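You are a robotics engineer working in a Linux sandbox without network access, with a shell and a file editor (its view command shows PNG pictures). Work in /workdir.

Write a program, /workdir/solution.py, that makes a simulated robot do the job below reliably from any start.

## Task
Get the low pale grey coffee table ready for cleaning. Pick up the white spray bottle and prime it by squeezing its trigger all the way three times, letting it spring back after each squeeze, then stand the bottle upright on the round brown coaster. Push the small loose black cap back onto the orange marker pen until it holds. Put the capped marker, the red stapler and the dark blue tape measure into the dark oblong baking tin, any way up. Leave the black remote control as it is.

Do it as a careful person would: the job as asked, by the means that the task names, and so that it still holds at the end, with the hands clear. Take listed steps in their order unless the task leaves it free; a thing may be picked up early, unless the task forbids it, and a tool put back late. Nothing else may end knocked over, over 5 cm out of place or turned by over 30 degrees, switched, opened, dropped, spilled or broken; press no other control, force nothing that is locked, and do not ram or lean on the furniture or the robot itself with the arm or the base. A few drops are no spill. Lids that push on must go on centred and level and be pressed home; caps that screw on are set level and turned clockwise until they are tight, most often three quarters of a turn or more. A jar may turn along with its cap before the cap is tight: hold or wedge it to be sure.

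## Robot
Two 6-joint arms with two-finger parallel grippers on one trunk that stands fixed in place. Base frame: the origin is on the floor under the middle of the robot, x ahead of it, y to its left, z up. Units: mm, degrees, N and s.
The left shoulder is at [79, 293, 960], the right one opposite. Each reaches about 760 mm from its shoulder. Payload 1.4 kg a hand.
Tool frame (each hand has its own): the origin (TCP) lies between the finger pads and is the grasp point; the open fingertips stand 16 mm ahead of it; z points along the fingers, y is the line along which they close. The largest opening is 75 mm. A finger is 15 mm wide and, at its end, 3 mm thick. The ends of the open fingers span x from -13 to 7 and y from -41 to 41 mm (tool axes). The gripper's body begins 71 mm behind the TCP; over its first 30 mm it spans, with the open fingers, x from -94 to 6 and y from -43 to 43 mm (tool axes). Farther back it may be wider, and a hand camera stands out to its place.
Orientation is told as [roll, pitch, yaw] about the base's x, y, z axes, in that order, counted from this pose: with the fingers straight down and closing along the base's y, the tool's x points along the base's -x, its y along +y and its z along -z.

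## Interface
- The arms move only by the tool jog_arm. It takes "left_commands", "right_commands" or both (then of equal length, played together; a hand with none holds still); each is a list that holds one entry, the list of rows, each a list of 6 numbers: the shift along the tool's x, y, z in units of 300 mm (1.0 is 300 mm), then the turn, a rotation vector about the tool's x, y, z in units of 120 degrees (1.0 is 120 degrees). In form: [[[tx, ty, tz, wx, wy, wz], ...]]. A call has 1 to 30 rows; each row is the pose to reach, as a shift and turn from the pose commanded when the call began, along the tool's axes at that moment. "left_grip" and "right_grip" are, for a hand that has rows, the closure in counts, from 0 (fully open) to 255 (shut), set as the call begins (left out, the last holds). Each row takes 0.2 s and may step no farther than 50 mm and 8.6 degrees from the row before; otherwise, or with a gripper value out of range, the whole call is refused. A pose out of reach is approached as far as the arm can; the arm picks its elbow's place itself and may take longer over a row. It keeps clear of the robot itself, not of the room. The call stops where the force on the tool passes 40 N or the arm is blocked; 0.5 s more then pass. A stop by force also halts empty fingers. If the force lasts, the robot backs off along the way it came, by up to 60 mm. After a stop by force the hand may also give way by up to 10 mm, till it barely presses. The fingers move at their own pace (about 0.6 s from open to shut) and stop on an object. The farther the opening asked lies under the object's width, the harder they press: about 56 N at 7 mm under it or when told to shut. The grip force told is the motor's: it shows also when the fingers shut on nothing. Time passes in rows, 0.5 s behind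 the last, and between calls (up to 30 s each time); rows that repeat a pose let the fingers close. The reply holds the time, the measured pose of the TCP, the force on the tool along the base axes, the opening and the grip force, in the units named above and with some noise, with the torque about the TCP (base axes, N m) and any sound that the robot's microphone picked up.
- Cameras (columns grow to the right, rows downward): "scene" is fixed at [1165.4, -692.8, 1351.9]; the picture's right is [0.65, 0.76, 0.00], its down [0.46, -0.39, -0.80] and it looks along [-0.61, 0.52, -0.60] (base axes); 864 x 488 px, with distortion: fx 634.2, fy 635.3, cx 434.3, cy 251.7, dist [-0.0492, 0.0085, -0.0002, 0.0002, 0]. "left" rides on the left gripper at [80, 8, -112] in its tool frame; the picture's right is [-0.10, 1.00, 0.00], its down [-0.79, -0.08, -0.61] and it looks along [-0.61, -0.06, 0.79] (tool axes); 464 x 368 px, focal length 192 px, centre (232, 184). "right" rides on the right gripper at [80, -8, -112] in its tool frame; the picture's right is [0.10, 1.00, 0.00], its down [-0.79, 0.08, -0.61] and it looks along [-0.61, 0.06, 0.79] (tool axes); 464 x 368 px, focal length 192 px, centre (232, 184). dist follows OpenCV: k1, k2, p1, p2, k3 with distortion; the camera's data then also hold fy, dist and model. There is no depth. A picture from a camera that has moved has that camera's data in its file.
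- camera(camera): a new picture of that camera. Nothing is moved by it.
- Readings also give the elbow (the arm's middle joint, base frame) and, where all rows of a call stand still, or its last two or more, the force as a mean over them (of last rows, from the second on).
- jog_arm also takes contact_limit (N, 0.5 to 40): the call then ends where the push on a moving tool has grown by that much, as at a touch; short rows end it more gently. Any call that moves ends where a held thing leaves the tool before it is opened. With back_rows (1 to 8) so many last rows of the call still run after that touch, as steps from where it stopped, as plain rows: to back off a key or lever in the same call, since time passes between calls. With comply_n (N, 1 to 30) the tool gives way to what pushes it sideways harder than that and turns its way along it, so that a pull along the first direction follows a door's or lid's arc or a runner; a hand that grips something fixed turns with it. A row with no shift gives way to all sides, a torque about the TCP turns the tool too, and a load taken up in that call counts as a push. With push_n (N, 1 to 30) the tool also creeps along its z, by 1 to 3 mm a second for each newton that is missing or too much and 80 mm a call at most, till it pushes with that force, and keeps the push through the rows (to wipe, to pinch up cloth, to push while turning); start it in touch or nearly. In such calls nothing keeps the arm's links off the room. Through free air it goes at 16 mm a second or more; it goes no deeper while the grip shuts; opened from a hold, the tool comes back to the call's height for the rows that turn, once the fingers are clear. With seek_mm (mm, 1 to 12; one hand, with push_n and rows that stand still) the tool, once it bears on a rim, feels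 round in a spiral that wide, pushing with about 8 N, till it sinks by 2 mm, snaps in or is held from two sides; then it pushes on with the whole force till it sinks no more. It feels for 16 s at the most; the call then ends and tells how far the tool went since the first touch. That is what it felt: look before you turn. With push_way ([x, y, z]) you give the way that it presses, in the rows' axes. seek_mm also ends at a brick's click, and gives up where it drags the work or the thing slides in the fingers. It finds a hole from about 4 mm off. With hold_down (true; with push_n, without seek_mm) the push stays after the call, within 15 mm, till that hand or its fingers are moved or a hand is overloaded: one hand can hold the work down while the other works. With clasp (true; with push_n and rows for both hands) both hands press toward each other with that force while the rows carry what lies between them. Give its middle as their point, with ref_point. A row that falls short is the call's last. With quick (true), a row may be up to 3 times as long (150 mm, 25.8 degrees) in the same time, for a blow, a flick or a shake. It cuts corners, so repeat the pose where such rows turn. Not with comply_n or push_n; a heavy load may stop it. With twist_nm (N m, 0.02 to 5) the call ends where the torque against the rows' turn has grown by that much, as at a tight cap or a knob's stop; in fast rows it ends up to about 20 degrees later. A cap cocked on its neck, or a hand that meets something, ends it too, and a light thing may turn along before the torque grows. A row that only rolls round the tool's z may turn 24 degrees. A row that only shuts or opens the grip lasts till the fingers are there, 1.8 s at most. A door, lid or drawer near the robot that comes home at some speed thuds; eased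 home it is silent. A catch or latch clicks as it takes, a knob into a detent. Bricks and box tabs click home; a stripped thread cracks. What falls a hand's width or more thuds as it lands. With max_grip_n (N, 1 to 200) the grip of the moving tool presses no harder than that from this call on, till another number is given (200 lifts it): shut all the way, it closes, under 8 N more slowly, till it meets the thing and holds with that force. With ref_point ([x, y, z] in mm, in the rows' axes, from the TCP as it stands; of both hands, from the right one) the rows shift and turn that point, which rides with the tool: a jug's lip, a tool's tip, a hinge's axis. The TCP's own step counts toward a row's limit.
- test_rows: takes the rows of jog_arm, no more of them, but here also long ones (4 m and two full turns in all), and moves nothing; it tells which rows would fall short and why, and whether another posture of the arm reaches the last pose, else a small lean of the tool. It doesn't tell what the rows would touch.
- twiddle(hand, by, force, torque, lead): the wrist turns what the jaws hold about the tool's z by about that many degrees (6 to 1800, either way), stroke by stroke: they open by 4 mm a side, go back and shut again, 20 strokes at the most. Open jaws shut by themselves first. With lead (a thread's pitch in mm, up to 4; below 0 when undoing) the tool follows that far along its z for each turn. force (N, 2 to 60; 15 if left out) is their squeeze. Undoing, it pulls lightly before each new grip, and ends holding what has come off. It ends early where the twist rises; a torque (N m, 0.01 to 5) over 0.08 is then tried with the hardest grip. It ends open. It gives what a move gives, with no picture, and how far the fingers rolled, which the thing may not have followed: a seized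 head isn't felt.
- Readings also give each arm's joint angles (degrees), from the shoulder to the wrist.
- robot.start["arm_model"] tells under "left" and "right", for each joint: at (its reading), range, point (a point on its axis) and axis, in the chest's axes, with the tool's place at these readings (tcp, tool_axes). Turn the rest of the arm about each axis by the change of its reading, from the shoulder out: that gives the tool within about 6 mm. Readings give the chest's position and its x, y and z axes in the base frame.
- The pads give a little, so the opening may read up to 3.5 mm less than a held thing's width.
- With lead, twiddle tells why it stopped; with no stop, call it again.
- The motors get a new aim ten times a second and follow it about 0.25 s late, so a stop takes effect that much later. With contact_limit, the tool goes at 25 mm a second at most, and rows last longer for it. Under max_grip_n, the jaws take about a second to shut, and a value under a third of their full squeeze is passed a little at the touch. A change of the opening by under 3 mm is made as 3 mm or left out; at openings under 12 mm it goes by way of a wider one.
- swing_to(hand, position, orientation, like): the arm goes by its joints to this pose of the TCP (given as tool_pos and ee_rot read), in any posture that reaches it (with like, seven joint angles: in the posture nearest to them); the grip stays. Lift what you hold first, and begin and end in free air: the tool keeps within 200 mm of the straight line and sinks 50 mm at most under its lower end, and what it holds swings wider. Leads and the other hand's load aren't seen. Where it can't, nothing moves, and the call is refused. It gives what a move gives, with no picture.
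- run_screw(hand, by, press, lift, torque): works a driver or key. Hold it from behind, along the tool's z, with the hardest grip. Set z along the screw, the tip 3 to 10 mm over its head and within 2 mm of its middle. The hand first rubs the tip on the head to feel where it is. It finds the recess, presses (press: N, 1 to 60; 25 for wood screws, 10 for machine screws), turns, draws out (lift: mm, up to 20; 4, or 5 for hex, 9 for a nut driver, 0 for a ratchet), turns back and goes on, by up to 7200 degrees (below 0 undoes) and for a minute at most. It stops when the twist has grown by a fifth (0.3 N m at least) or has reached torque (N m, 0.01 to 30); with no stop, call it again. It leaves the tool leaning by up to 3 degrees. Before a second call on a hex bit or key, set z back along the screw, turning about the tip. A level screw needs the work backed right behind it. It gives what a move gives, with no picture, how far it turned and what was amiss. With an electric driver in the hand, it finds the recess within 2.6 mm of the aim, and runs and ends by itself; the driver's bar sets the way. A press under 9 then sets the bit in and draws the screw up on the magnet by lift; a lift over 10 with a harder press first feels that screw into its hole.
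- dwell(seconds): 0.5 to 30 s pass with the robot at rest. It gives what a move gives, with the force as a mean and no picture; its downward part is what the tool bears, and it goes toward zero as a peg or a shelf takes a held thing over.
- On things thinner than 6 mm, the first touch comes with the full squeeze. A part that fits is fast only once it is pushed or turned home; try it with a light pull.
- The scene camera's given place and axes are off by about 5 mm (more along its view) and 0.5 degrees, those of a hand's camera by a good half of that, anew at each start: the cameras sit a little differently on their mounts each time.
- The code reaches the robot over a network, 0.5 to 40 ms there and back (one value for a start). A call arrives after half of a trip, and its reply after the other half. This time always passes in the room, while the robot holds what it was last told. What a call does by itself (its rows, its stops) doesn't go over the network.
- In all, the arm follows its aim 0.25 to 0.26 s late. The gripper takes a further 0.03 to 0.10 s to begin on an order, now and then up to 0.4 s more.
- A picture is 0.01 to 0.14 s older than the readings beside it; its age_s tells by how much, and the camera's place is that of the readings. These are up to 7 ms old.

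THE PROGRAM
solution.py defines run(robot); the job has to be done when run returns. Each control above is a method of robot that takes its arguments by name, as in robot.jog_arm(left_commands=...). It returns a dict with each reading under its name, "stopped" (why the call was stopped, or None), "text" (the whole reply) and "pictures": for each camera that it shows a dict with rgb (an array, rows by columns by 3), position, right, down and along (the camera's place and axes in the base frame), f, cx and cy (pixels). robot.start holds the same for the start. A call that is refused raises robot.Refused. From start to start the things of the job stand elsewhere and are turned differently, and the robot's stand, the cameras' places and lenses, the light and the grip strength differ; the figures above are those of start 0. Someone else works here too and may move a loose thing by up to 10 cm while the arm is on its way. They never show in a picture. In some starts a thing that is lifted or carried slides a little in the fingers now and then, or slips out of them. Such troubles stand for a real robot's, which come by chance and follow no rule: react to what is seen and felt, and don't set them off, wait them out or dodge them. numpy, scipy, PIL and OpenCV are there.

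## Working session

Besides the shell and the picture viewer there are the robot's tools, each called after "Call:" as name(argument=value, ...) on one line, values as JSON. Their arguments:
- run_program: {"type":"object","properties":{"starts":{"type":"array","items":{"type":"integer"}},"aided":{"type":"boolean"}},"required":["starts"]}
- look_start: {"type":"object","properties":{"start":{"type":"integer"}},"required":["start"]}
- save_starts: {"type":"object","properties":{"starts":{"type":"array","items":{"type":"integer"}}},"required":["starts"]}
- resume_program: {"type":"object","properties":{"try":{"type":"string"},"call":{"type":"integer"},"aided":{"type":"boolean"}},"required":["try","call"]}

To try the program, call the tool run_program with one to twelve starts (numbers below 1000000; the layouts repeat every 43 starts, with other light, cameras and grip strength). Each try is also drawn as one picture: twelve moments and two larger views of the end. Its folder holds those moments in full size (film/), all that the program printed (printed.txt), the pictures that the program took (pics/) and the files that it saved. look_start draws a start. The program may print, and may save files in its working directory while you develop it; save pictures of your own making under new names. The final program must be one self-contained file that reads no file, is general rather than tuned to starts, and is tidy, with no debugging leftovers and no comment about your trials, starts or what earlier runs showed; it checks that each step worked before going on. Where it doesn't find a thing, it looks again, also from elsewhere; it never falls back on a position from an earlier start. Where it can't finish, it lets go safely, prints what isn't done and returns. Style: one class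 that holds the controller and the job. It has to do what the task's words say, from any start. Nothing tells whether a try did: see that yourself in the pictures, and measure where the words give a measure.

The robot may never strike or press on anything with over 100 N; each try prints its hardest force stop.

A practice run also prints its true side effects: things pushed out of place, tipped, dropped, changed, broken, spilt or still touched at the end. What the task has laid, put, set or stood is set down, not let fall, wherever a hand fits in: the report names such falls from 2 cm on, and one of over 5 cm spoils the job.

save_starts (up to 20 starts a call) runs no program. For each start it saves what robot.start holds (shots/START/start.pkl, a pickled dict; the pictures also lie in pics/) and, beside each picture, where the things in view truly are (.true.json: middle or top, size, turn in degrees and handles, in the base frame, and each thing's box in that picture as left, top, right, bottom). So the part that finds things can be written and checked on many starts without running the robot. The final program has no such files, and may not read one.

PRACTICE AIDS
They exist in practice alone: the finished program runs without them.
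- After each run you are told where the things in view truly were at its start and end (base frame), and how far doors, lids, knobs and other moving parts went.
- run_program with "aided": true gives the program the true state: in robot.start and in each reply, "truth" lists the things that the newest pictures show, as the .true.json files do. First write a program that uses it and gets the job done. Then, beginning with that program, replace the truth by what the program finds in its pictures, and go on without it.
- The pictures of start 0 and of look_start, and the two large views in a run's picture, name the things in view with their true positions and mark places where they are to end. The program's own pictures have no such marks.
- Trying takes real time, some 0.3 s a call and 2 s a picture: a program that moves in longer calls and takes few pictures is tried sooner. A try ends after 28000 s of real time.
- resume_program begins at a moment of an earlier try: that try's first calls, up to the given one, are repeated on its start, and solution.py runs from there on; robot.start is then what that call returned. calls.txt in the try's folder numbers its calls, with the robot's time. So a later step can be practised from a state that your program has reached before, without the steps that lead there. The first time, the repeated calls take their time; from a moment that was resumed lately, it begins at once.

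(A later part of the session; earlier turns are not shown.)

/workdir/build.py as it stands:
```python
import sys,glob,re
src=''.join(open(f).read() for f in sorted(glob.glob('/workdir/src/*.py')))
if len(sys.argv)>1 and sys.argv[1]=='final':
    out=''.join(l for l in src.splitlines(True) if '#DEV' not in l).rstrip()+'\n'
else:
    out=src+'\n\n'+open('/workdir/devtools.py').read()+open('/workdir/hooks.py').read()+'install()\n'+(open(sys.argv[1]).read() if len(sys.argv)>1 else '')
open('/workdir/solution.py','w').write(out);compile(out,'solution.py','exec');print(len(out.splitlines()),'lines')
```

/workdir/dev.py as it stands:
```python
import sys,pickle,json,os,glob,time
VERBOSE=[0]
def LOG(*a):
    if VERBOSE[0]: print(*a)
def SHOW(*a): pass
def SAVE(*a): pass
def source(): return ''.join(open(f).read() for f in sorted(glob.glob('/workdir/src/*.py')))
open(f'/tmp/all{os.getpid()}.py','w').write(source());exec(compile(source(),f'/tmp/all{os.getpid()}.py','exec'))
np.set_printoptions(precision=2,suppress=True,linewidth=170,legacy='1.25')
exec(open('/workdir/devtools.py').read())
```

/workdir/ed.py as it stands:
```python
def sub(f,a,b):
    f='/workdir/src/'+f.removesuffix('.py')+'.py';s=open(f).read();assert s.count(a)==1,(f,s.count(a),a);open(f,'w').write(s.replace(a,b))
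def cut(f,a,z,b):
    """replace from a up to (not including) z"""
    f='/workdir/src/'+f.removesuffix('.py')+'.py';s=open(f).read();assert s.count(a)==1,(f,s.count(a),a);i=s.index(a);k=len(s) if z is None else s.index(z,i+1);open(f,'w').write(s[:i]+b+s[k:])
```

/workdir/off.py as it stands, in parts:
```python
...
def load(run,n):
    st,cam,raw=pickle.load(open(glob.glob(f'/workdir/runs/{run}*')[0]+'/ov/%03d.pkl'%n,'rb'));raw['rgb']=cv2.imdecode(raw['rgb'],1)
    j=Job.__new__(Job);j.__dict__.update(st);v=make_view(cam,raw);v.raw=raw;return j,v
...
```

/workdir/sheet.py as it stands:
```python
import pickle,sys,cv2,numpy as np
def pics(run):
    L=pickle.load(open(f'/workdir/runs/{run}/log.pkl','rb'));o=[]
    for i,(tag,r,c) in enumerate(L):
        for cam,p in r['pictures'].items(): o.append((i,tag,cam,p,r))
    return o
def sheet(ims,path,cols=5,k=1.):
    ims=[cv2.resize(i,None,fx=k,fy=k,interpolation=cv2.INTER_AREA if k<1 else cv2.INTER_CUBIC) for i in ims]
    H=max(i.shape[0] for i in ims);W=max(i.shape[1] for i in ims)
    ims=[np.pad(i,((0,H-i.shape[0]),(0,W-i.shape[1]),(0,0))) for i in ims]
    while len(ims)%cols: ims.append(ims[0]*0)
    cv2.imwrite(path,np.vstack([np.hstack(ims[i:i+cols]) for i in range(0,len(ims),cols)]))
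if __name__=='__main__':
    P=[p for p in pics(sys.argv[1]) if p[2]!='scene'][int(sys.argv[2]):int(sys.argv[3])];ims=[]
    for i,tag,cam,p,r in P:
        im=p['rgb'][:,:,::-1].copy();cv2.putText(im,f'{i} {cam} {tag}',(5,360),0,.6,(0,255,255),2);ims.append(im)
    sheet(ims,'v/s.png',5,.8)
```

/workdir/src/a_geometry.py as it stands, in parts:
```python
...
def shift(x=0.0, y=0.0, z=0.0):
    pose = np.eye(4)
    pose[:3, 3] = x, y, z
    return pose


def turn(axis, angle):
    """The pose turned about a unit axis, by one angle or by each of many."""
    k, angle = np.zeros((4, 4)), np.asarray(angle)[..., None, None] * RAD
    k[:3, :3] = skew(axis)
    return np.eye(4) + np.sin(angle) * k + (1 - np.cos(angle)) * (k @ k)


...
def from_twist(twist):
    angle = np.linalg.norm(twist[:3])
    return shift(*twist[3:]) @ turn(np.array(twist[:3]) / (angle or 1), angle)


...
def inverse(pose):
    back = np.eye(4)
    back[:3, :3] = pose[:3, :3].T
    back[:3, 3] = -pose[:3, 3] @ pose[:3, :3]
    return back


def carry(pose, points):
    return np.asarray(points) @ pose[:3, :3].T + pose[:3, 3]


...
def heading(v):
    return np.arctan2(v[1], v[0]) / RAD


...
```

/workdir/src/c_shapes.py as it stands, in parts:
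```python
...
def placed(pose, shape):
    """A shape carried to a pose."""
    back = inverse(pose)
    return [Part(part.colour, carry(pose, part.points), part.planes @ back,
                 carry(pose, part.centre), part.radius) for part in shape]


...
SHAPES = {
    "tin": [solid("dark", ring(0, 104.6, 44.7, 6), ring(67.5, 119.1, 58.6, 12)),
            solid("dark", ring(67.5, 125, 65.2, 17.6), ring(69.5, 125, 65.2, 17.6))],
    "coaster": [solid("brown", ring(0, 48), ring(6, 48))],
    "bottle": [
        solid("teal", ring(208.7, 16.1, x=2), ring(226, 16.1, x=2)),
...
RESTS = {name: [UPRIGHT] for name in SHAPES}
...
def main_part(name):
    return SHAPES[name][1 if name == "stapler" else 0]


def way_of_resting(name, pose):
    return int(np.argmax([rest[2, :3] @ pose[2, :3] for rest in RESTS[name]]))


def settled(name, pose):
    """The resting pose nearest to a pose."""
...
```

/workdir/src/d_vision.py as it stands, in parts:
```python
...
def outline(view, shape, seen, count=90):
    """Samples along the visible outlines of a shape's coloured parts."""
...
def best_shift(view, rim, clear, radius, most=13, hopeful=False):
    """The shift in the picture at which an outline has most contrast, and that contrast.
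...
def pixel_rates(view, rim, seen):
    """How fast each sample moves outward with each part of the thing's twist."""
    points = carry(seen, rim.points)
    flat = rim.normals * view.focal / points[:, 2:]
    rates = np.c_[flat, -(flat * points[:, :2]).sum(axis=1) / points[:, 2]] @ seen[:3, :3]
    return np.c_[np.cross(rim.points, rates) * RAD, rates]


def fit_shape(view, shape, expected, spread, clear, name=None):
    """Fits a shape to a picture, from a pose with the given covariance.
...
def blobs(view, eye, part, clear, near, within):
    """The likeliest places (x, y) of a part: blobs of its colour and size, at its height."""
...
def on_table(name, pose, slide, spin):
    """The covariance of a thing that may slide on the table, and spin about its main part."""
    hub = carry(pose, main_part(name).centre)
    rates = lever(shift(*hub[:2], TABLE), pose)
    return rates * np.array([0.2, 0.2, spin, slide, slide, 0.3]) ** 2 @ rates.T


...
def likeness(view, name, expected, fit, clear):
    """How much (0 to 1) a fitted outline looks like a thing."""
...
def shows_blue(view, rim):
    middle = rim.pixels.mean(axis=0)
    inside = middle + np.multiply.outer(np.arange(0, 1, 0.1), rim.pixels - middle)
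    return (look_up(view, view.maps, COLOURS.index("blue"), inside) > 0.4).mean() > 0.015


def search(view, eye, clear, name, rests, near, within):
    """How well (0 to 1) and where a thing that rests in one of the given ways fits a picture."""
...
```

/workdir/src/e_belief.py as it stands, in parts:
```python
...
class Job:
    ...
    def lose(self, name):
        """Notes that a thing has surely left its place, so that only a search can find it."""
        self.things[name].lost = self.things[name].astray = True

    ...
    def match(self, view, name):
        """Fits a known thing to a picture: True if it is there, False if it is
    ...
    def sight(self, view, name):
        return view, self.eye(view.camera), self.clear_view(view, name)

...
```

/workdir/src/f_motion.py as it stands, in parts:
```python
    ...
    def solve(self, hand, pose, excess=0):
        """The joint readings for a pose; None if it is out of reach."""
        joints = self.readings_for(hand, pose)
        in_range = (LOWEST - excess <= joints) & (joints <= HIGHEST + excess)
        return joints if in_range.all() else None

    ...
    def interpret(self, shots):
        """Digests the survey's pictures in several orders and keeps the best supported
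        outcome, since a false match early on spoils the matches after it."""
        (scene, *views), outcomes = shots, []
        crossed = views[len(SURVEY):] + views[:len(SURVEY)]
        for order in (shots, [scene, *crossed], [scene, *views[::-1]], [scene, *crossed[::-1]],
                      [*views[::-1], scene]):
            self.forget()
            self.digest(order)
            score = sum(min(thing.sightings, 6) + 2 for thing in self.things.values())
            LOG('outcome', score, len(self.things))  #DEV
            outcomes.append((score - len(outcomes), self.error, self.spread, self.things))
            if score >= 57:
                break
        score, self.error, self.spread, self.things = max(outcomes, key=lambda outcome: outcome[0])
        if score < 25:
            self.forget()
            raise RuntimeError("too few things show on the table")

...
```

```bash
cd /workdir; cat src/d_vision.py
```

```text
# Pictures: the outlines of the shapes are laid on colour maps and fitted to edges.

COLOURS = ["red", "orange", "teal", "blue", "brown", "dark"]
Outline = namedtuple("Outline", "points pixels normals colours depths share")
Fit = namedtuple("Fit", "twist weight pull quality shown surprise")


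def make_view(camera, picture):
    """A picture freed from distortion, with one map for each colour."""
    focal = np.array([picture["f"], picture.get("fy", picture["f"])])
    centre = np.array([picture["cx"], picture["cy"]]) - 0.5
    rgb = picture["rgb"].astype(np.float32)
    if "dist" in picture:
        lens = np.array([[focal[0], 0, centre[0]], [0, focal[1], centre[1]], [0, 0, 1]])
        rgb = cv2.undistort(rgb, lens, np.array(picture["dist"], float))
    rgb = cv2.GaussianBlur(rgb, (0, 0), 0.6)
    light = rgb.mean(axis=2)
    logs = np.log(rgb + 8)
    warm, yellow = logs[..., 0] - logs[..., 1], logs[..., 1] - logs[..., 2]
    pale = (abs(warm - 0.06) < 0.15) & (abs(yellow) < 0.12) & (light > 95) & (light < 240)
    if pale.sum() > 500:
        warm, yellow = warm - np.median(warm[pale]), yellow - np.median(yellow[pale])
    hue = yellow / np.maximum(warm, 0.05)
    dim = -np.log(light + 12) / 0.7
    maps = [ramp(warm, 0.12, 0.4) * ramp(hue, 0.3, 0.15),
            ramp(warm, 0.15, 0.42) * ramp(hue, 0.15, 0.3),
            ramp(-warm, 0.2, 0.5) * ramp(-yellow, 0.35, 0.2),
            ramp(-yellow, 0.12, 0.35),
            ramp(warm + yellow, 0.02, 0.2) * ramp(warm, 0.5, 0.35) * 0.6 + 0.6 * dim,
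            dim]
    plain = ramp(np.hypot(warm, yellow), 0.2, 0.1) * ramp(light, 60, 90)
    given = shift(*picture["position"])
    given[:3, :3] = Rotation.from_matrix(
        np.c_[picture["right"], picture["down"], picture["along"]]).as_matrix()
    return SimpleNamespace(camera=camera, given=given, focal=focal, centre=centre, rgb=rgb,
                           maps=np.array(maps, np.float32), pale=plain,
                           size=np.array(light.shape[::-1]))


def project(view, points):
    """The pixels of points given in the camera's axes."""
    return points[..., :2] / np.maximum(points[..., 2:], 1) * view.focal + view.centre


def sample(image, pixels):
    grid = pixels.astype(np.float32)
    return cv2.remap(image, grid[..., 0], grid[..., 1], cv2.INTER_LINEAR,
                     borderMode=cv2.BORDER_REPLICATE)


def ray_span(part, eye, points, margin):
    """Where the rays from the eye (0) through the points (1) enter and leave a widened part."""
    start = part.planes[:, :3] @ eye + part.planes[:, 3] - margin
    rate = (points - eye) @ part.planes[:, :3].T
    cross = -start / np.where(rate == 0, 1e-9, rate)
    return (np.where(rate < 0, cross, -np.inf).max(axis=1),
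            np.where(rate >= 0, cross, np.inf).min(axis=1))


def outline(view, shape, seen, count=90):
    """Samples along the visible outlines of a shape's coloured parts."""
    eye, rims = inverse(seen)[:3, 3], []
    for part in shape:
        points = carry(seen, part.points)
        if part.colour in COLOURS and points[:, 2].min() > 25:
            pixels = project(view, points)
            corners = cv2.convexHull(pixels.astype(np.float32), returnPoints=False)[:, 0]
            corners = np.r_[corners, corners[0]]
            sides = np.diff(pixels[corners], axis=0)
            rims.append((part, corners, sides, np.r_[0, np.linalg.norm(sides, axis=1).cumsum()]))
    step = max(1.5, sum(run[-1] for *_, run in rims) / count)
    found = [(np.zeros((0, 3)), np.zeros((0, 2)), np.zeros(0, int), np.zeros(0))]
    for part, corners, sides, run in rims:
        along = np.arange(step / 2, run[-1], step)
        points = np.array([np.interp(along, run, c) for c in part.points[corners].T]).T
        normals = unit(sides[np.searchsorted(run, along) - 1] @ [[0, -1], [1, 0]])
        free = np.ones(len(along), bool)
        for other in shape:
            if other is not part:
                enter, leave = ray_span(other, eye, points, 0.4 if other.colour else 1.5)
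                free &= (enter > leave) | ((enter > 1) & (other.colour != part.colour))
        rim = project(view, carry(seen, part.points[corners])).astype(np.float32)
        depth = np.clip(0.7 * cv2.contourArea(rim) / run[-1], 1.5, 7)
        found.append((points[free], normals[free],
                      np.full(free.sum(), COLOURS.index(part.colour)), np.full(free.sum(), depth)))
    points, normals, colours, depths = map(np.concatenate, zip(*found))
    share = len(points) * step / max(sum(run[-1] for *_, run in rims), 1)
    return Outline(points, project(view, carry(seen, points)), normals, colours, depths, share)


def look_up(view, maps, layers, pixels):
    x, y = np.moveaxis(np.clip(np.rint(pixels), 0, view.size - 1).astype(int), -1, 0)
    return maps[layers, y, x]


def best_shift(view, rim, clear, radius, most=13, hopeful=False):
    """The shift in the picture at which an outline has most contrast, and that contrast.

    If hopeful, a strong colour also counts where it may be covered.
    """
    steps = np.linspace(-radius, radius, 2 * int(min(radius / rim.depths.min(), most) + 1) + 1)
    shifts = np.stack(np.meshgrid(steps, steps), axis=-1).reshape(-1, 1, 2)
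    pixels, across = rim.pixels + shifts, rim.normals * rim.depths[:, None]
    contrast = (look_up(view, view.maps, rim.colours, pixels - across)
                - look_up(view, view.maps, rim.colours, pixels + across))
    usable = look_up(view, clear[None], 0, pixels)
    usable |= hopeful & (contrast > 0.15) & (rim.colours < COLOURS.index("brown"))
    scores = np.where(usable, np.clip(contrast, -0.3, 0.8), 0.15).mean(axis=1)
    scores -= 0.03 * np.linalg.norm(shifts[:, 0], axis=1) / radius
    return shifts[scores.argmax(), 0], scores.max()


def find_edges(view, rim, reach):
    """How far outside each sample its edge lies, and how plain that edge is."""
    steps = np.arange(-reach - 2, reach + 2.1, 0.5)
    lines = rim.pixels[:, None] + steps[:, None] * rim.normals[:, None]
    rgb = sample(view.rgb, lines)
    change = rgb[:, :-2] - rgb[:, 2:]
    # Shading on the pen is stronger than its outline, except in hue.
    sharp = np.where(rim.colours[:, None] == COLOURS.index("orange"),
                     np.maximum(change @ [1.5, -1.5, 0], 0), np.linalg.norm(change, axis=2))
    before, here, after = sharp[:, 2:-4], sharp[:, 3:-3], sharp[:, 4:-2]
    colour = np.zeros(lines.shape[:2])
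    for layer in np.unique(rim.colours):
        colour[rim.colours == layer] = sample(view.maps[layer], lines[rim.colours == layer])
    plain = ramp(colour[:, :-8] - colour[:, 8:], 0.05, 0.35) * ramp(here, 3, 14)
    steps = steps[4:-4]
    score = plain * np.sqrt(here) * (here >= before) * (here >= after)
    best = np.arange(len(score)), (score / (1 + (steps / reach) ** 2)).argmax(axis=1)
    bend = np.minimum(before[best] - 2 * here[best] + after[best], -1e-6)
    fine = np.clip(0.25 * (before[best] - after[best]) / bend, -0.25, 0.25)
    return steps[best[1]] + fine, plain[best] * (score[best] > 0)


def pixel_rates(view, rim, seen):
    """How fast each sample moves outward with each part of the thing's twist."""
    points = carry(seen, rim.points)
    flat = rim.normals * view.focal / points[:, 2:]
    rates = np.c_[flat, -(flat * points[:, :2]).sum(axis=1) / points[:, 2]] @ seen[:3, :3]
    return np.c_[np.cross(rim.points, rates) * RAD, rates]


def fit_shape(view, shape, expected, spread, clear, name=None):
    """Fits a shape to a picture, from a pose with the given covariance.

    The picture's own evidence on the twist is returned as an information
    matrix (weight) and vector (pull). None if too little of the thing shows,
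    or if it is too small for how roughly its place is known.
    """
    rim = outline(view, shape, expected)
    if len(rim.points) < 12:
        return None
    rates = pixel_rates(view, rim, expected)
    radius = 2 + 2.5 * np.sqrt((rates @ spread * rates).sum(axis=1).max())
    if radius > 14 * rim.depths.max():
        return None
    moved = rim.normals @ best_shift(view, rim, clear, radius, hopeful=True)[0]
    twist = spread @ np.linalg.solve(np.eye(6) + rates.T @ rates @ spread / 50,
                                     rates.T @ moved / 50)
    shape, roughness = EDGES.get(name, shape), ROUGHNESS.get(name, 0.4)
    slop = np.diag(np.r_[[0.3] * 3, [roughness] * 3] ** 2)
    for reach in np.maximum(rim.depths.max() * np.array([1.6, 1.2, 0.8, 0.5, 0]), 2).round():
        seen = expected @ from_twist(twist)
        rim = outline(view, shape, seen)
        usable = look_up(view, clear[None], 0, rim.pixels)
        if usable.sum() < 8:
            return None
        shown = usable.mean() * min(rim.share / 0.38, 1) ** 2
        rim = Outline(*(field[usable] for field in rim[:-1]), rim.share)
        offsets, plain = find_edges(view, rim, reach)
        rates = np.c_[pixel_rates(view, rim, seen), np.ones(len(plain))]
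        wanted, misses = offsets + rates[:, :6] @ twist, offsets
        scale = 0.5 + roughness * view.focal[0] / seen[2, 3]
        for scale in np.maximum(scale, np.multiply(reach, (0.7, 0.5, 0.35))):
            weights = plain / (1 + (misses / scale) ** 2) ** 2 / scale**2
            both = rates.T * weights @ np.c_[rates, wanted]
            # The seventh unknown is how much blur widens the whole outline.
            both = both[:6] - np.outer(both[:6, 6], both[6]) / (both[6, 6] + 1 / 0.25**2)
            both = np.linalg.solve(np.eye(6) + both[:, :6] @ slop, both)
            weight, pull = both[:, :6], both[:, 7]
            loose = np.linalg.solve(np.eye(6) + weight @ spread, pull)
            twist = spread @ loose
            misses = wanted - rates[:, :6] @ (twist + slop @ loose)
    quality = np.mean(plain * (abs(misses) < 1.3 * scale))
    return Fit(twist, weight, pull, quality, shown, loose @ twist)


def is_sound(fit, least_shown=0.3):
    """Whether a fit can be trusted; the less of a thing shows, the better it has to be."""
    return bool(fit and fit.shown >= least_shown and fit.quality > 0.8 - 0.25 * fit.shown
                and fit.surprise < 20)


def clear_of(view, covers):
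    """The pixels outside the parts (in the camera's axes), each widened by its margin."""
    hidden = np.ones(view.size[::-1], np.uint8)
    hidden[3:-3, 3:-3] = 0
    for part, margin in covers:
        front, behind = part.points[part.points[:, 2] > 15], part.points[part.points[:, 2] <= 15]
        if len(front):
            share = (front[:, None, 2:] - 15) / (front[:, None, 2:] - behind[:, 2:])
            cuts = (front[:, None] + share * (behind - front[:, None])).reshape(-1, 3)
            hull = cv2.convexHull(np.rint(project(view, np.vstack([front, cuts]))).astype(np.int32))
            width = 2 * (1.5 + margin * view.focal[0] / max(part.centre[2], 100))
            cv2.fillConvexPoly(hidden, hull, 1)
            cv2.polylines(hidden, [hull], True, 1, int(width))
    return hidden == 0


def blobs(view, eye, part, clear, near, within):
    """The likeliest places (x, y) of a part: blobs of its colour and size, at its height."""
    cell = 4
    grid = np.stack(np.meshgrid(np.arange(100, 840, cell), np.arange(-720, 720, cell),
                                [part.centre[2]]), axis=-1)[:, :, 0]
    seen = carry(inverse(eye), grid)
    pixels = np.clip(project(view, seen), -10, 2000)
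    usable = sample(clear.astype(np.float32), pixels) * (seen[..., 2] > 40).astype(np.float32)
    colour = sample(view.maps[COLOURS.index(part.colour)], pixels)
    pale = sample(view.pale, pixels)
    colour = np.tanh(1.3 * (colour - np.sum(colour * pale * usable) / (np.sum(pale * usable) + 1)))
    size = 0.25 * np.sqrt(np.ptp(part.points[:, :2], axis=0).prod()) / cell
    inner = (cv2.GaussianBlur(colour * usable, (0, 0), size)
             / np.maximum(cv2.GaussianBlur(usable, (0, 0), size), 1e-4))
    inner[(usable < 0.5) | (np.linalg.norm(grid[..., :2] - near, axis=2) > within)] = -np.inf
    peaks = np.argwhere((inner == maximum_filter(inner, int(3 * size) + 5)) & (inner > -np.inf))
    round_it = np.rint(peaks[:, None] + ring(0, 1.15 * part.radius / cell + 1)[:, :2]).astype(int)
    round_it = tuple(np.moveaxis(np.clip(round_it, 0, np.array(inner.shape) - 1), -1, 0))
    share = usable[round_it] / (usable[round_it].sum(axis=1, keepdims=True) + 4)
    contrast = np.clip(inner[tuple(peaks.T)][:, None] - colour[round_it], -0.5, 1)
    scores = (contrast * share).sum(axis=1)
    if part.centre[2] < TABLE + 100:
        scores *= ramp((pale[round_it] * share).sum(axis=1), 0.15, 0.6)
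    return [grid[(*peaks[i],)][:2] for i in np.argsort(-scores) if scores[i] > 0.04]


def on_table(name, pose, slide, spin):
    """The covariance of a thing that may slide on the table, and spin about its main part."""
    hub = carry(pose, main_part(name).centre)
    rates = lever(shift(*hub[:2], TABLE), pose)
    return rates * np.array([0.2, 0.2, spin, slide, slide, 0.3]) ** 2 @ rates.T


def in_hand(pose):
    """The covariance of a thing that may slide and pivot between the fingers."""
    rates = lever(np.eye(4), pose)
    return rates * np.array([1, 5, 1.5, 3, 0.4, 3]) ** 2 @ rates.T


def likeness(view, name, expected, fit, clear):
    """How much (0 to 1) a fitted outline looks like a thing."""
    seen = expected @ from_twist(fit.twist)
    rim = outline(view, SHAPES[name], seen)
    if not len(rim.points):
        return 0
    return 0.5 * fit.quality + 0.65 * best_shift(view, rim, clear, 0.3)[1]


def support(name, pose, spread, sights):
    """How much some sights (a view, its camera's pose, its clear pixels) speak for a pose."""
    total = 0
    for view, eye, clear in sights:
        fit = fit_shape(view, SHAPES[name], inverse(eye) @ pose, spread, clear, name)
        if fit and fit.shown > 0.4:
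            total += fit.shown * (likeness(view, name, inverse(eye) @ pose, fit, clear) - 0.6)
    return total


def shows_blue(view, rim):
    middle = rim.pixels.mean(axis=0)
    inside = middle + np.multiply.outer(np.arange(0, 1, 0.1), rim.pixels - middle)
    return (look_up(view, view.maps, COLOURS.index("blue"), inside) > 0.4).mean() > 0.015


def search(view, eye, clear, name, rests, near, within):
    """How well (0 to 1) and where a thing that rests in one of the given ways fits a picture."""
    shape, back, guesses = SHAPES[name], inverse(eye), []
    for rest in rests:
        main = placed(rest, [main_part(name)])[0]
        stands_round = name in ("cap", "coaster") and abs(rest[2, 2]) > 0.9
        for place in blobs(view, eye, main, clear, near, within)[:16 if stands_round else 3]:
            for yaw in range(0, 1 if stands_round else 360, 15):
                pose = shift(*place) @ turn(Z, yaw) @ shift(*-main.centre[:2]) @ rest
                rim = outline(view, shape, back @ pose, 40)
                if len(rim.points) >= 12:
                    rates = pixel_rates(view, rim, back @ pose)
                    radius = 2 + 0.3 * np.ptp(rim.pixels, axis=0).max() / (1 + (name == "bottle"))
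                    moved, contrast = best_shift(view, rim, clear, radius, 5)
                    spread = on_table(name, pose, 100, 0.1)
                    twist = spread @ np.linalg.solve(np.eye(6) + rates.T @ rates @ spread,
                                                     rates.T @ rim.normals @ moved)
                    guesses.append((contrast, pose @ from_twist(twist)))
    found = [(0, None)]
    for _, pose in sorted(guesses, key=lambda guess: -guess[0])[:8]:
        spread = on_table(name, pose, 6, 8) + np.diag([1, 1, 1, 4, 4, 4])
        fit = fit_shape(view, shape, back @ pose, spread, clear, name)
        if fit and fit.shown > 0.5:
            score = likeness(view, name, back @ pose, fit, clear)
            pose = pose @ from_twist(fit.twist)
            if score and (name != "tape" or shows_blue(view, outline(view, shape, back @ pose))):
                found.append((score, settled(name, pose)))
    return max(found, key=lambda entry: entry[0])
```

```bash
cd /workdir; cat > /tmp/ft.py <<'E'
import sys;sys.path.insert(0,'/workdir')
from off import *
ims=[]
for n in (52,53,54,55,56,60,61,63):
    j,v=load('045_start69',n)
    for t in j.things.values(): t.astray=getattr(t,'astray',False)
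    for k in ('tin','bottle','remote'): j.match(v,k)
    _,eye,clear=j.sight(v,'tape');back=inverse(eye);R=[]
    for r in (1,2):
        c=placed(RESTS['tape'][r],[main_part('tape')])[0].centre
        for yaw in range(0,360,15):
            p=shift(*(np.array([378,8]) if 0 else C if 'C' in dir() else [380,10]))@turn(Z,yaw)@shift(*-c[:2])@RESTS['tape'][r]
            f=fit_shape(v,SHAPES['tape'],back@p,on_table('tape',p,10,8)+np.diag([1,1,1,4,4,4]),clear,'tape')
            if f:
                q=p@from_twist(f.twist);R.append((round(likeness(v,'tape',back@p,f,clear),2),round(f.quality,2),round(f.shown,2),r,round(heading(q[:2,0])),*carry(q,[0,0,33])[:2].round()))
    s,p=search(v,eye,clear,'tape',RESTS['tape'],0,np.inf)
    print(n,sorted(R)[::-1][:3],'| search',round(s,2),p is not None and (way_of_resting('tape',p),round(heading(p[:2,0])),carry(p,[0,0,33])[:2].round()))
    print('    blobs',[[b.round() for b in blobs(v,eye,placed(r,[main_part('tape')])[0],clear,0,np.inf)[:3]] for r in RESTS['tape'][1:2]])
E
timeout 300 python /tmp/ft.py
```

```text
52 [(0.7, 0.82, 0.7, 1, 138, 385.0, 10.0), (0.69, 0.8, 0.71, 1, 141, 385.0, 10.0), (0.64, 0.72, 0.69, 1, 128, 383.0, 8.0)] | search 0.58 (2, -136, array([381.,   1.]))
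    blobs [[array([368., -20.]), array([772.,   0.]), array([760., 180.])]]
53 [(0.71, 0.82, 0.81, 1, 141, 379.0, 9.0), (0.71, 0.82, 0.81, 1, 135, 380.0, 8.0), (0.7, 0.82, 0.81, 1, 137, 380.0, 9.0)] | search 0.6 (0, 11, array([372.,  -4.]))
    blobs [[array([368., -28.]), array([ 176., -136.]), array([ 172., -100.])]]
54 [(0.72, 0.82, 0.86, 1, 138, 376.0, 6.0), (0.72, 0.81, 0.86, 1, 139, 375.0, 6.0), (0.71, 0.8, 0.86, 1, 141, 375.0, 6.0)] | search 0.72 (1, 139, array([375.,   6.]))
    blobs [[array([368., -36.]), array([776., 524.]), array([772., 212.])]]
55 [(0.8, 0.89, 1.0, 1, 136, 378.0, 5.0), (0.79, 0.89, 1.0, 1, 137, 378.0, 5.0), (0.79, 0.88, 1.0, 1, 138, 378.0, 5.0)] | search 0.73 (0, 136, array([366.,  -7.]))
    blobs [[array([724., 600.]), array([376., -36.]), array([780., 348.])]]
56 [(0.72, 0.78, 1.0, 1, 136, 382.0, 9.0), (0.72, 0.77, 1.0, 1, 134, 382.0, 8.0), (0.71, 0.77, 1.0, 1, 137, 382.0, 9.0)] | search 0.65 (1, -11, array([378.,  -6.]))
    blobs [[array([372., -24.]), array([428., 580.]), array([164., 128.])]]
60 [(0.8, 0.84, 1.0, 1, 137, 382.0, 7.0), (0.8, 0.84, 1.0, 1, 137, 382.0, 7.0), (0.8, 0.83, 1.0, 1, 137, 382.0, 7.0)] | search 0.75 (0, 136, array([370.,  -5.]))
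    blobs [[array([784., 300.]), array([776., -92.]), array([384., -36.])]]
61 [(0.76, 0.81, 1.0, 2, -48, 381.0, 7.0), (0.73, 0.82, 1.0, 1, 137, 380.0, 9.0), (0.73, 0.81, 1.0, 1, 135, 380.0, 9.0)] | search 0.67 (2, 178, array([378.,  -5.]))
    blobs [[array([420., 576.]), array([372., -28.]), array([168., 124.])]]
63 [(0.76, 0.77, 0.93, 2, -48, 381.0, 6.0), (0.74, 0.8, 0.94, 1, 136, 380.0, 8.0), (0.74, 0.75, 0.93, 2, -45, 381.0, 7.0)] | search 0.66 (1, 13, array([381.,  -1.]))
    blobs [[array([400., 572.]), array([372., -24.]), array([196.,  76.])]]
```

```bash
cd /workdir; grep -n "def solid" -B3 -A16 src/c_shapes.py; grep -n "SURE_ENOUGH" src/*; python - <<'E'
from ed import sub,cut
sub('d_vision','''    shape, back, guesses = SHAPES[name], inverse(eye), []
    for rest in rests:
        main = placed(rest, [main_part(name)])[0]
        stands_round = name in ("cap", "coaster") and abs(rest[2, 2]) > 0.9
        for place in blobs(view, eye, main, clear, near, within)[:16 if stands_round else 3]:
            for yaw in range(0, 1 if stands_round else 360, 15):
                pose = shift(*place) @ turn(Z, yaw) @ shift(*-main.centre[:2]) @ rest
                rim = outline(view, shape, back @ pose, 40)
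                if len(rim.points) >= 12:
                    rates = pixel_rates(view, rim, back @ pose)
                    radius = 2 + 0.3 * np.ptp(rim.pixels, axis=0).max() / (1 + (name == "bottle"))
                    moved, contrast = best_shift(view, rim, clear, radius, 5)
                    spread = on_table(name, pose, 100, 0.1)
                    twist = spread @ np.linalg.solve(np.eye(6) + rates.T @ rates @ spread,
                                                     rates.T @ rim.normals @ moved)
                    guesses.append((contrast, pose @ from_twist(twist)))
    found = [(0, None)]
    for _, pose in sorted(guesses, key=lambda guess: -guess[0])[:8]:
        spread = on_table(name, pose, 6, 8) + np.diag([1, 1, 1, 4, 4, 4])
        fit = fit_shape(view, shape, back @ pose, spread, clear, name)
        if fit and fit.shown > 0.5:
            score = likeness(view, name, back @ pose, fit, clear)
            pose = pose @ from_twist(fit.twist)
            if score and (name != "tape" or shows_blue(view, outline(view, shape, back @ pose))):
                found.append((score, settled(name, pose)))
    return max(found, key=lambda entry: entry[0])
''','''    shape, back, found = SHAPES[name], inverse(eye), [(0, None)]
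    for rest in rests:
        for pose in guesses(view, eye, clear, name, rest, near, within)[:8]:
            spread = on_table(name, pose, 6, 8) + np.diag([1, 1, 1, 4, 4, 4])
            fit = fit_shape(view, shape, back @ pose, spread, clear, name)
            if fit and fit.shown > 0.5:
                score = likeness(view, name, back @ pose, fit, clear)
                pose = pose @ from_twist(fit.twist)
                if name == "tape" and score:  # Lying flat, it has its light clip near the outline.
                    score += 0.05 * (abs(rest[2, 2]) < 0.5)
                    score *= shows_blue(view, outline(view, shape, back @ pose))
                found.append((score, settled(name, pose)))
    return max(found, key=lambda entry: entry[0])
''')
sub('d_vision','''def search(view, eye''','''def guesses(view, eye, clear, name, rest, near, within):
    """Rough poses for a thing that rests in a given way, the likeliest first."""
    back, main, found = inverse(eye), placed(rest, [main_part(name)])[0], []
    stands = abs(rest[2, 2]) > 0.9
    stands_round = stands and name in ("cap", "coaster")
    if name == "tape" and not stands:
        main = placed(shift(z=15), [main])[0]._replace(colour="blue")
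    for place in blobs(view, eye, main, clear, near, within)[:16 if stands_round else 3]:
        for yaw in range(0, 1 if stands_round else 360, 15):
            pose = shift(*place) @ turn(Z, yaw) @ shift(*-main.centre[:2]) @ rest
            rim = outline(view, SHAPES[name], back @ pose, 40)
            if len(rim.points) >= 12:
                rates = pixel_rates(view, rim, back @ pose)
                radius = 2 + 0.3 * np.ptp(rim.pixels, axis=0).max() / (1 + (name == "bottle"))
                moved, contrast = best_shift(view, rim, clear, radius, 5)
                spread = on_table(name, pose, 100, 0.1)
                twist = spread @ np.linalg.solve(np.eye(6) + rates.T @ rates @ spread,
                                                 rates.T @ rim.normals @ moved)
                found.append((contrast, pose @ from_twist(twist)))
    return [pose for _, pose in sorted(found, key=lambda entry: -entry[0])]


def search(view, eye''')
E
cat > /tmp/ft2.py <<'E'
import sys;sys.path.insert(0,'/workdir')
from off import *
def prep(run,n):
    j,v=load(run,n)
    for t in j.things.values(): t.astray=getattr(t,'astray',False)
    for k in ('tin','bottle','remote'):
        if k in j.things: j.match(v,k)
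    return j,v
for n in (46,47,48,49,50,52,53,54,55,56,60,61,63):
    j,v=prep('045_start69',n);_,eye,clear=j.sight(v,'tape')
    o=[]
    for r in RESTS['tape']:
        s,p=search(v,eye,clear,'tape',[r],0,np.inf);o.append((round(s,2),p is not None and (round(heading(p[:2,0])),*carry(p,[0,0,33])[:2].round())))
    print(n,v.camera,o)
print('standing')
for run in sorted(glob.glob('runs/039_*')):
    L=open(run+'/log.txt').read().split('\n');i=next((i for i,l in enumerate(L) if 'take tape' in l),None)
    if not i: continue
    pics=[int(l.split()[2]) for l in L[:i] if ' PIC ' in l];o=[]
    for n in [pics[-2],pics[-1],1,3,7]:
        j,v=prep(run[5:],n)
        if 'tape' not in j.things: continue
        _,eye,clear=j.sight(v,'tape');s0,p0=search(v,eye,clear,'tape',RESTS['tape'][:1],0,np.inf);s1,p1=search(v,eye,clear,'tape',RESTS['tape'][1:],0,np.inf)
        o.append((round(s0,2),round(s1,2),'!' if s1>max(s0,.72) else ''))
    print(run,o)
E
timeout 500 python /tmp/ft2.py
```

```text
4-Part = namedtuple("Part", "colour points planes centre radius")
5-
6-
7:def solid(colour, *point_sets):
8-    points = np.vstack(point_sets)
9-    hull = ConvexHull(points)
10-    centre = (points.min(axis=0) + points.max(axis=0)) / 2
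11-    return Part(colour, points[hull.vertices], np.unique(hull.equations.round(3), axis=0),
12-                centre, np.linalg.norm(points - centre, axis=1).max())
13-
14-
15-def ring(z, long, wide=None, corner=None, x=0):
16-    """A level circle, or a rectangle with round corners, by its half sizes."""
17-    wide = wide or long
18-    corner = corner or wide
19-    angles = np.arange(7.5, 360, 15) * RAD
20-    cos, sin = np.cos(angles), np.sin(angles)
21-    return np.c_[x + np.sign(cos) * (long - corner) + corner * cos,
22-                 np.sign(sin) * (wide - corner) + corner * sin, z + 0 * cos]
23-
src/e_belief.py:5:SURE_ENOUGH = {"cap": 0.82, "tin": 0.68}
src/e_belief.py:236:        if score < SURE_ENOUGH.get(name, 0.72):
46 scene [(0, False), (0.61, (16, 381.0, -2.0)), (0.61, (-166, 379.0, -3.0))]
47 right [(0, False), (0.88, (111, 383.0, -5.0)), (0.87, (-69, 384.0, -7.0))]
48 left [(0.52, (-148, 978.0, -186.0)), (0.74, (109, 376.0, 1.0)), (0.69, (-75, 373.0, 2.0))]
49 left [(0, False), (0.78, (112, 379.0, -4.0)), (0.75, (-68, 378.0, -2.0))]
50 scene [(0, False), (0.63, (146, 381.0, 13.0)), (0, False)]
52 right [(0.59, (-157, 371.0, -19.0)), (0.74, (139, 385.0, 10.0)), (0.66, (-56, 382.0, 5.0))]
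53 right [(0.6, (11, 372.0, -4.0)), (0.76, (142, 379.0, 9.0)), (0.73, (-141, 380.0, 9.0))]
54 right [(0.55, (-40, 369.0, -10.0)), (0.7, (40, 377.0, 7.0)), (0.72, (-141, 376.0, 5.0))]
55 right [(0.73, (136, 366.0, -7.0)), (0.85, (136, 378.0, 4.0)), (0.81, (-43, 379.0, 4.0))]
56 right [(0.55, (136, 378.0, -5.0)), (0.7, (1, 380.0, -3.0)), (0.72, (-51, 382.0, 6.0))]
60 right [(0.76, (137, 370.0, -5.0)), (0.85, (137, 382.0, 7.0)), (0.83, (-44, 383.0, 6.0))]
61 right [(0.57, (136, 377.0, -5.0)), (0.78, (134, 381.0, 8.0)), (0.79, (-45, 381.0, 8.0))]
63 right [(0.52, (134, 379.0, -4.0)), (0.76, (130, 381.0, 6.0)), (0.81, (-48, 381.0, 6.0))]
standing
runs/039_start57 [(0.86, 0.7, ''), (0.85, 0.63, ''), (0.74, 0.65, ''), (0, 0.42, ''), (0.84, 0.59, '')]
runs/039_start64 [(0.77, 0.63, ''), (0.89, 0.54, ''), (0.98, 1.04, '!'), (0, 0, ''), (0, 0, '')]
runs/039_start65 [(0.88, 0.68, ''), (0.86, 0.66, ''), (0.8, 0.62, ''), (0.95, 0.75, ''), (0, 0.73, '!')]
runs/039_start66 [(0.86, 0.64, ''), (0.77, 0.59, ''), (0.99, 0.99, ''), (0, 0, ''), (0, 0, '')]
runs/039_start67 [(0.92, 0.61, ''), (0.9, 0.54, ''), (0.91, 0.76, ''), (0.8, 0.79, ''), (0.98, 0.94, '')]
runs/039_start68 [(0.78, 0.52, ''), (0.79, 0.45, ''), (0.94, 0.85, ''), (0.89, 0.69, ''), (0, 0.53, '')]
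runs/039_start70 [(0.86, 0.67, ''), (0.92, 0.62, ''), (0.86, 0.84, ''), (0, 0, ''), (0, 0, '')]
runs/039_start71 [(0.93, 0.67, ''), (0.92, 0.71, ''), (0, 0.69, ''), (0, 0.78, '!'), (0.97, 0.92, '')]
runs/039_start72 [(0.71, 0.65, ''), (0.9, 0.62, ''), (0.84, 0.73, ''), (0, 0, ''), (0, 0, '')]
runs/039_start89 [(0.98, 0.51, ''), (0.79, 0.59, ''), (0.92, 0.8, ''), (0, 0.32, ''), (0, 0.6, '')]
runs/039_start99 [(0.94, 0.66, ''), (0.87, 0.59, ''), (1.02, 0.69, ''), (0.87, 0.8, ''), (0.82, 0.92, '!')]
```

```bash
cd /workdir; sed -n 1,20p src/e_belief.py; python - <<'E'
from ed import sub,cut
sub('d_vision','''                if name == "tape" and score:  # Lying flat, it has its light clip near the outline.
                    score += 0.05 * (abs(rest[2, 2]) < 0.5)
                    score *= shows_blue(view, outline(view, shape, back @ pose))
''','''                if name == "tape" and score:
                    score *= shows_blue(view, outline(view, shape, back @ pose))
''')
sub('e_belief','{"cap": 0.82, "tin": 0.68}','{"cap": 0.82, "tin": 0.68, "tape": 0.68}')
sub('e_belief','''        """Notes that a thing has surely left its place, so that only a search can find it."""
        self.things[name].lost = self.things[name].astray = True
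''','''        """Notes that a thing has surely moved or fallen over, so that only a search finds it."""
        thing = self.things[name]
        thing.lost = thing.astray = thing.handled = True
''')
sub('g_handling','''            if self.things[other].lost and matters:
''','''            if self.things[other].lost and matters:
                if other == name and missing in self.troubles:
                    self.lose(name)
''')
sub('f_motion','''        raise RuntimeError(f"the {name} can't be found")
''','''        if name in self.things:
            self.things[name].handled = True  # It may have been knocked over.
        raise RuntimeError(f"the {name} can't be found")
''')
E
grep -n "handled" src/*; python build.py /tmp/res69.py; sed -i 's/if score < 25:/if score < 5:/' solution.py; (OMP_NUM_THREADS=1 timeout 500 python t_ord.py 039 2>&1 | tail -13 | cut -c1-160)
```

```text
# What is known of the room and the robot, and how far it is trusted.

PLAIN_THINGS = ("bottle", "stapler", "pen", "coaster", "tin")
FAINT_THINGS = ("tape", "remote", "cap")
SURE_ENOUGH = {"cap": 0.82, "tin": 0.68}
SURVEY = [(330, 350, 0, 0, 0), (440, 280, -10, 12, 0), (400, 150, -50, 8, -40),
          (310, 130, -30, -5, 30)]
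CHEST = shift(z=960)
MIDDLE = np.array([360, 0])
STAND_OFF, RELEASE = 75, 14
CARRY_HEIGHTS = 30, 45, 105
# For each base: from how high a thing is set down on it, and from how high without a check.
DESCENTS = {None: (25, 12), "coaster": (25, 12), "tin": (85, 26)}
CENTRED, ON_COASTER = 14, 28  # how far the bottle may be off the middle of the coaster
ATTEMPTS = 10
FIRST_PUSH, MOST_PUSH = 3, 30  # N
ENTERED = 3.5  # how far short of home the cap reads, at most, once the pen's nose is in
SLACK = 0.25
DOUBTS = {"trunk": [0.5, 1.2, 2.2, 10, 10, 6], ("scene", "mount"): [0.5, 0.5, 0.5, 5, 5, 9]}
for _hand in SIDE:
src/e_belief.py:143:        thing = self.things.setdefault(name, SimpleNamespace(handled=False, lead=0))
src/e_belief.py:144:        thing.pose, thing.holder, thing.handled = pose, holder, thing.handled or holder is not None
src/e_belief.py:150:        thing.lost = thing.astray = thing.handled = True
src/e_belief.py:228:        rests = RESTS[name] if known and known.handled else RESTS[name][:1]
src/f_motion.py:442:            self.things[name].handled = True  # It may have been knocked over.
src/g_handling.py:187:        self.things[name].handled = True
2536 lines
                                           ~~~~^^^^^^^^^^^^^^^^^^^^^^^^^^^^^^^^^^^^^^
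FileNotFoundError: [Errno 2] No such file or directory: '/workdir/shots/57/start.pkl'
"""

The above exception was the direct cause of the following exception:

Traceback (most recent call last):
  File "/workdir/t_ord.py", line 13, in <module>
    for o in p.imap(one,runs): print(o,flush=True)
             ~~~~~~^^^^^^^^^^
FileNotFoundError: [Errno 2] No such file or directory: '/workdir/shots/57/start.pkl'
```

Call:
resume_program(try="040_start69", call=397)

```text
start 69: the program ran to its end; ended at 589 s after 92 calls; force stops 0; side effects: none; picture: runs/046_start69/film.png
truly, at the start (base frame, mm): spray bottle middle [668.0, -209.0, 587.0], turned 1.0 degrees; spray bottle trigger middle [631.0, -210.0, 677.0], turned to -0.0 degrees (shut 0.0, open 20.0); coaster middle [658.0, -325.0, 455.0], turned 164.0 degrees; marker pen middle [437.0, -338.0, 459.0], turned 107.0 degrees; loaf tin middle [409.0, -138.0, 487.0], turned 5.0 degrees; stapler middle [266.0, -496.0, 468.0], turned 175.0 degrees; tape measure middle [327.0, 41.0, 485.0], turned 115.0 degrees; marker cap middle [320.0, -287.0, 467.0], turned 0.0 degrees; stapler arm middle [265.0, -496.0, 493.0], turned to -0.0 degrees (shut 0.0, open 9.0); coffee table middle [505.0, -37.0, 225.0], turned 0.0 degrees
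truly, at the end (base frame, mm): spray bottle middle [660.0, -321.0, 593.0], turned -2.0 degrees; spray bottle trigger middle [623.0, -320.0, 683.0], turned to -0.0 degrees (shut 0.0, open 20.0); coaster middle [658.0, -325.0, 455.0], turned 164.0 degrees; marker pen middle [442.0, -120.0, 463.0], turned -86.0 degrees; loaf tin middle [408.0, -142.0, 487.0], turned 5.0 degrees; stapler middle [440.0, -153.0, 472.0], turned -173.0 degrees; tape measure middle [335.0, -142.0, 476.0], turned 96.0 degrees
truly, parts that move: spray bottle trigger turns from 0 (shut) to 20 (open) degrees: -0 at the start, -0 to 20 on the way, -0 at the end; stapler arm turns from 0 (shut) to 9 (open) degrees: -0 at the start, -0 to -0 on the way, -0 at the end
True ['bottle', 'tin', 'remote']
True
['the tape met something on its way down']
```

```bash
cd /workdir; L=runs/046_start69/log.txt; n=$(grep -n "outcome" $L | tail -1 | cut -d: -f1); tail -n +$n $L | grep -E "seek|take|width|TROUBLE|ready|relay|PIC|lay |STOP|SOUND|glide" | cut -c1-170 | head -40; cat t_ord.py
```

```text
 528.0 seek scene tape 0.63 (array([353., -18., 468.]), 72)
 528.0 seek scene tape 0.63 (array([353., -18., 468.]), 72)
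 528.0 PIC 46 scene
 533.2 seek right tape 0.84 (array([353., -18., 468.]), 66)
 533.2 PIC 47 right
 533.2 ready tape 5.05
 542.9 PIC 48 right
 544.7 glide right 3.6 0.2
 546.1 glide right 2.7 0.2
 546.1 PIC 49 right
 548.1 glide right 1.6 0.3
 549.8 take tape right off [-0.14  0.07 -0.23 -1.02 -1.55 -1.18] grip [ -21.  116. -116.    0.   12.   34.]
 551.0 width 66.7 66.5 49.7
 553.1 glide right 3.3 0.7
 553.1 PIC 50 right
 559.5 PIC 51 scene
 559.5 PIC 52 right
 562.1 glide right 1.9 0.5
 564.7 lay tape right off [ -1.45   3.32   0.28  -3.02  -1.5  -24.43]
 564.7 TROUBLE the tape met something on its way down [('<lambda>', 2534), ('stow', 2368), ('lay', 1802)]
 567.8 PIC 53 scene
 575.4 PIC 54 scene
 575.4 PIC 55 right
 577.9 glide right 2.1 0.4
 580.5 lay tape right off [-1.34 -0.5   1.03  1.44  6.83  2.32]
 584.9 glide right 1.3 0.2
 584.9 PIC 56 right
from off import *
from multiprocessing import Pool
def one(run):
    n,j,S=shots(run);T=true_poses(n);t=time.time();L=[]
    j.digest.__func__.__globals__['LOG']=lambda *a: L.append(a[1:]) if a[0]=='outcome' else None
    try: j.interpret(S)
    except Exception as e: return f'{run} EXC {e!r} {L}'
    d=np.median([j.pose(k)[:2,3]-T[k][:2,3] for k in T if k in j.things],axis=0)
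    bad=[f'{k}:MISSING' if k not in j.things else '%s:%.0f/%.0f'%(k,*perr(k,shift(*-d)@j.pose(k),T[k])) for k in T if k not in j.things or perr(k,shift(*-d)@j.pose(k),T[k])[0]>12 or (abs(perr(k,j.pose(k),T[k])[1])>10 and k!='tape')]
    return f"{run} {time.time()-t:.0f}s {L} off {d.round()} {' '.join(bad)}"
runs=sorted(d.split('/')[1] for d in glob.glob('runs/*/shots.pkl') if d[5:8]>=sys.argv[1])
with Pool(2) as p:
    for o in p.imap(one,runs): print(o,flush=True)
```

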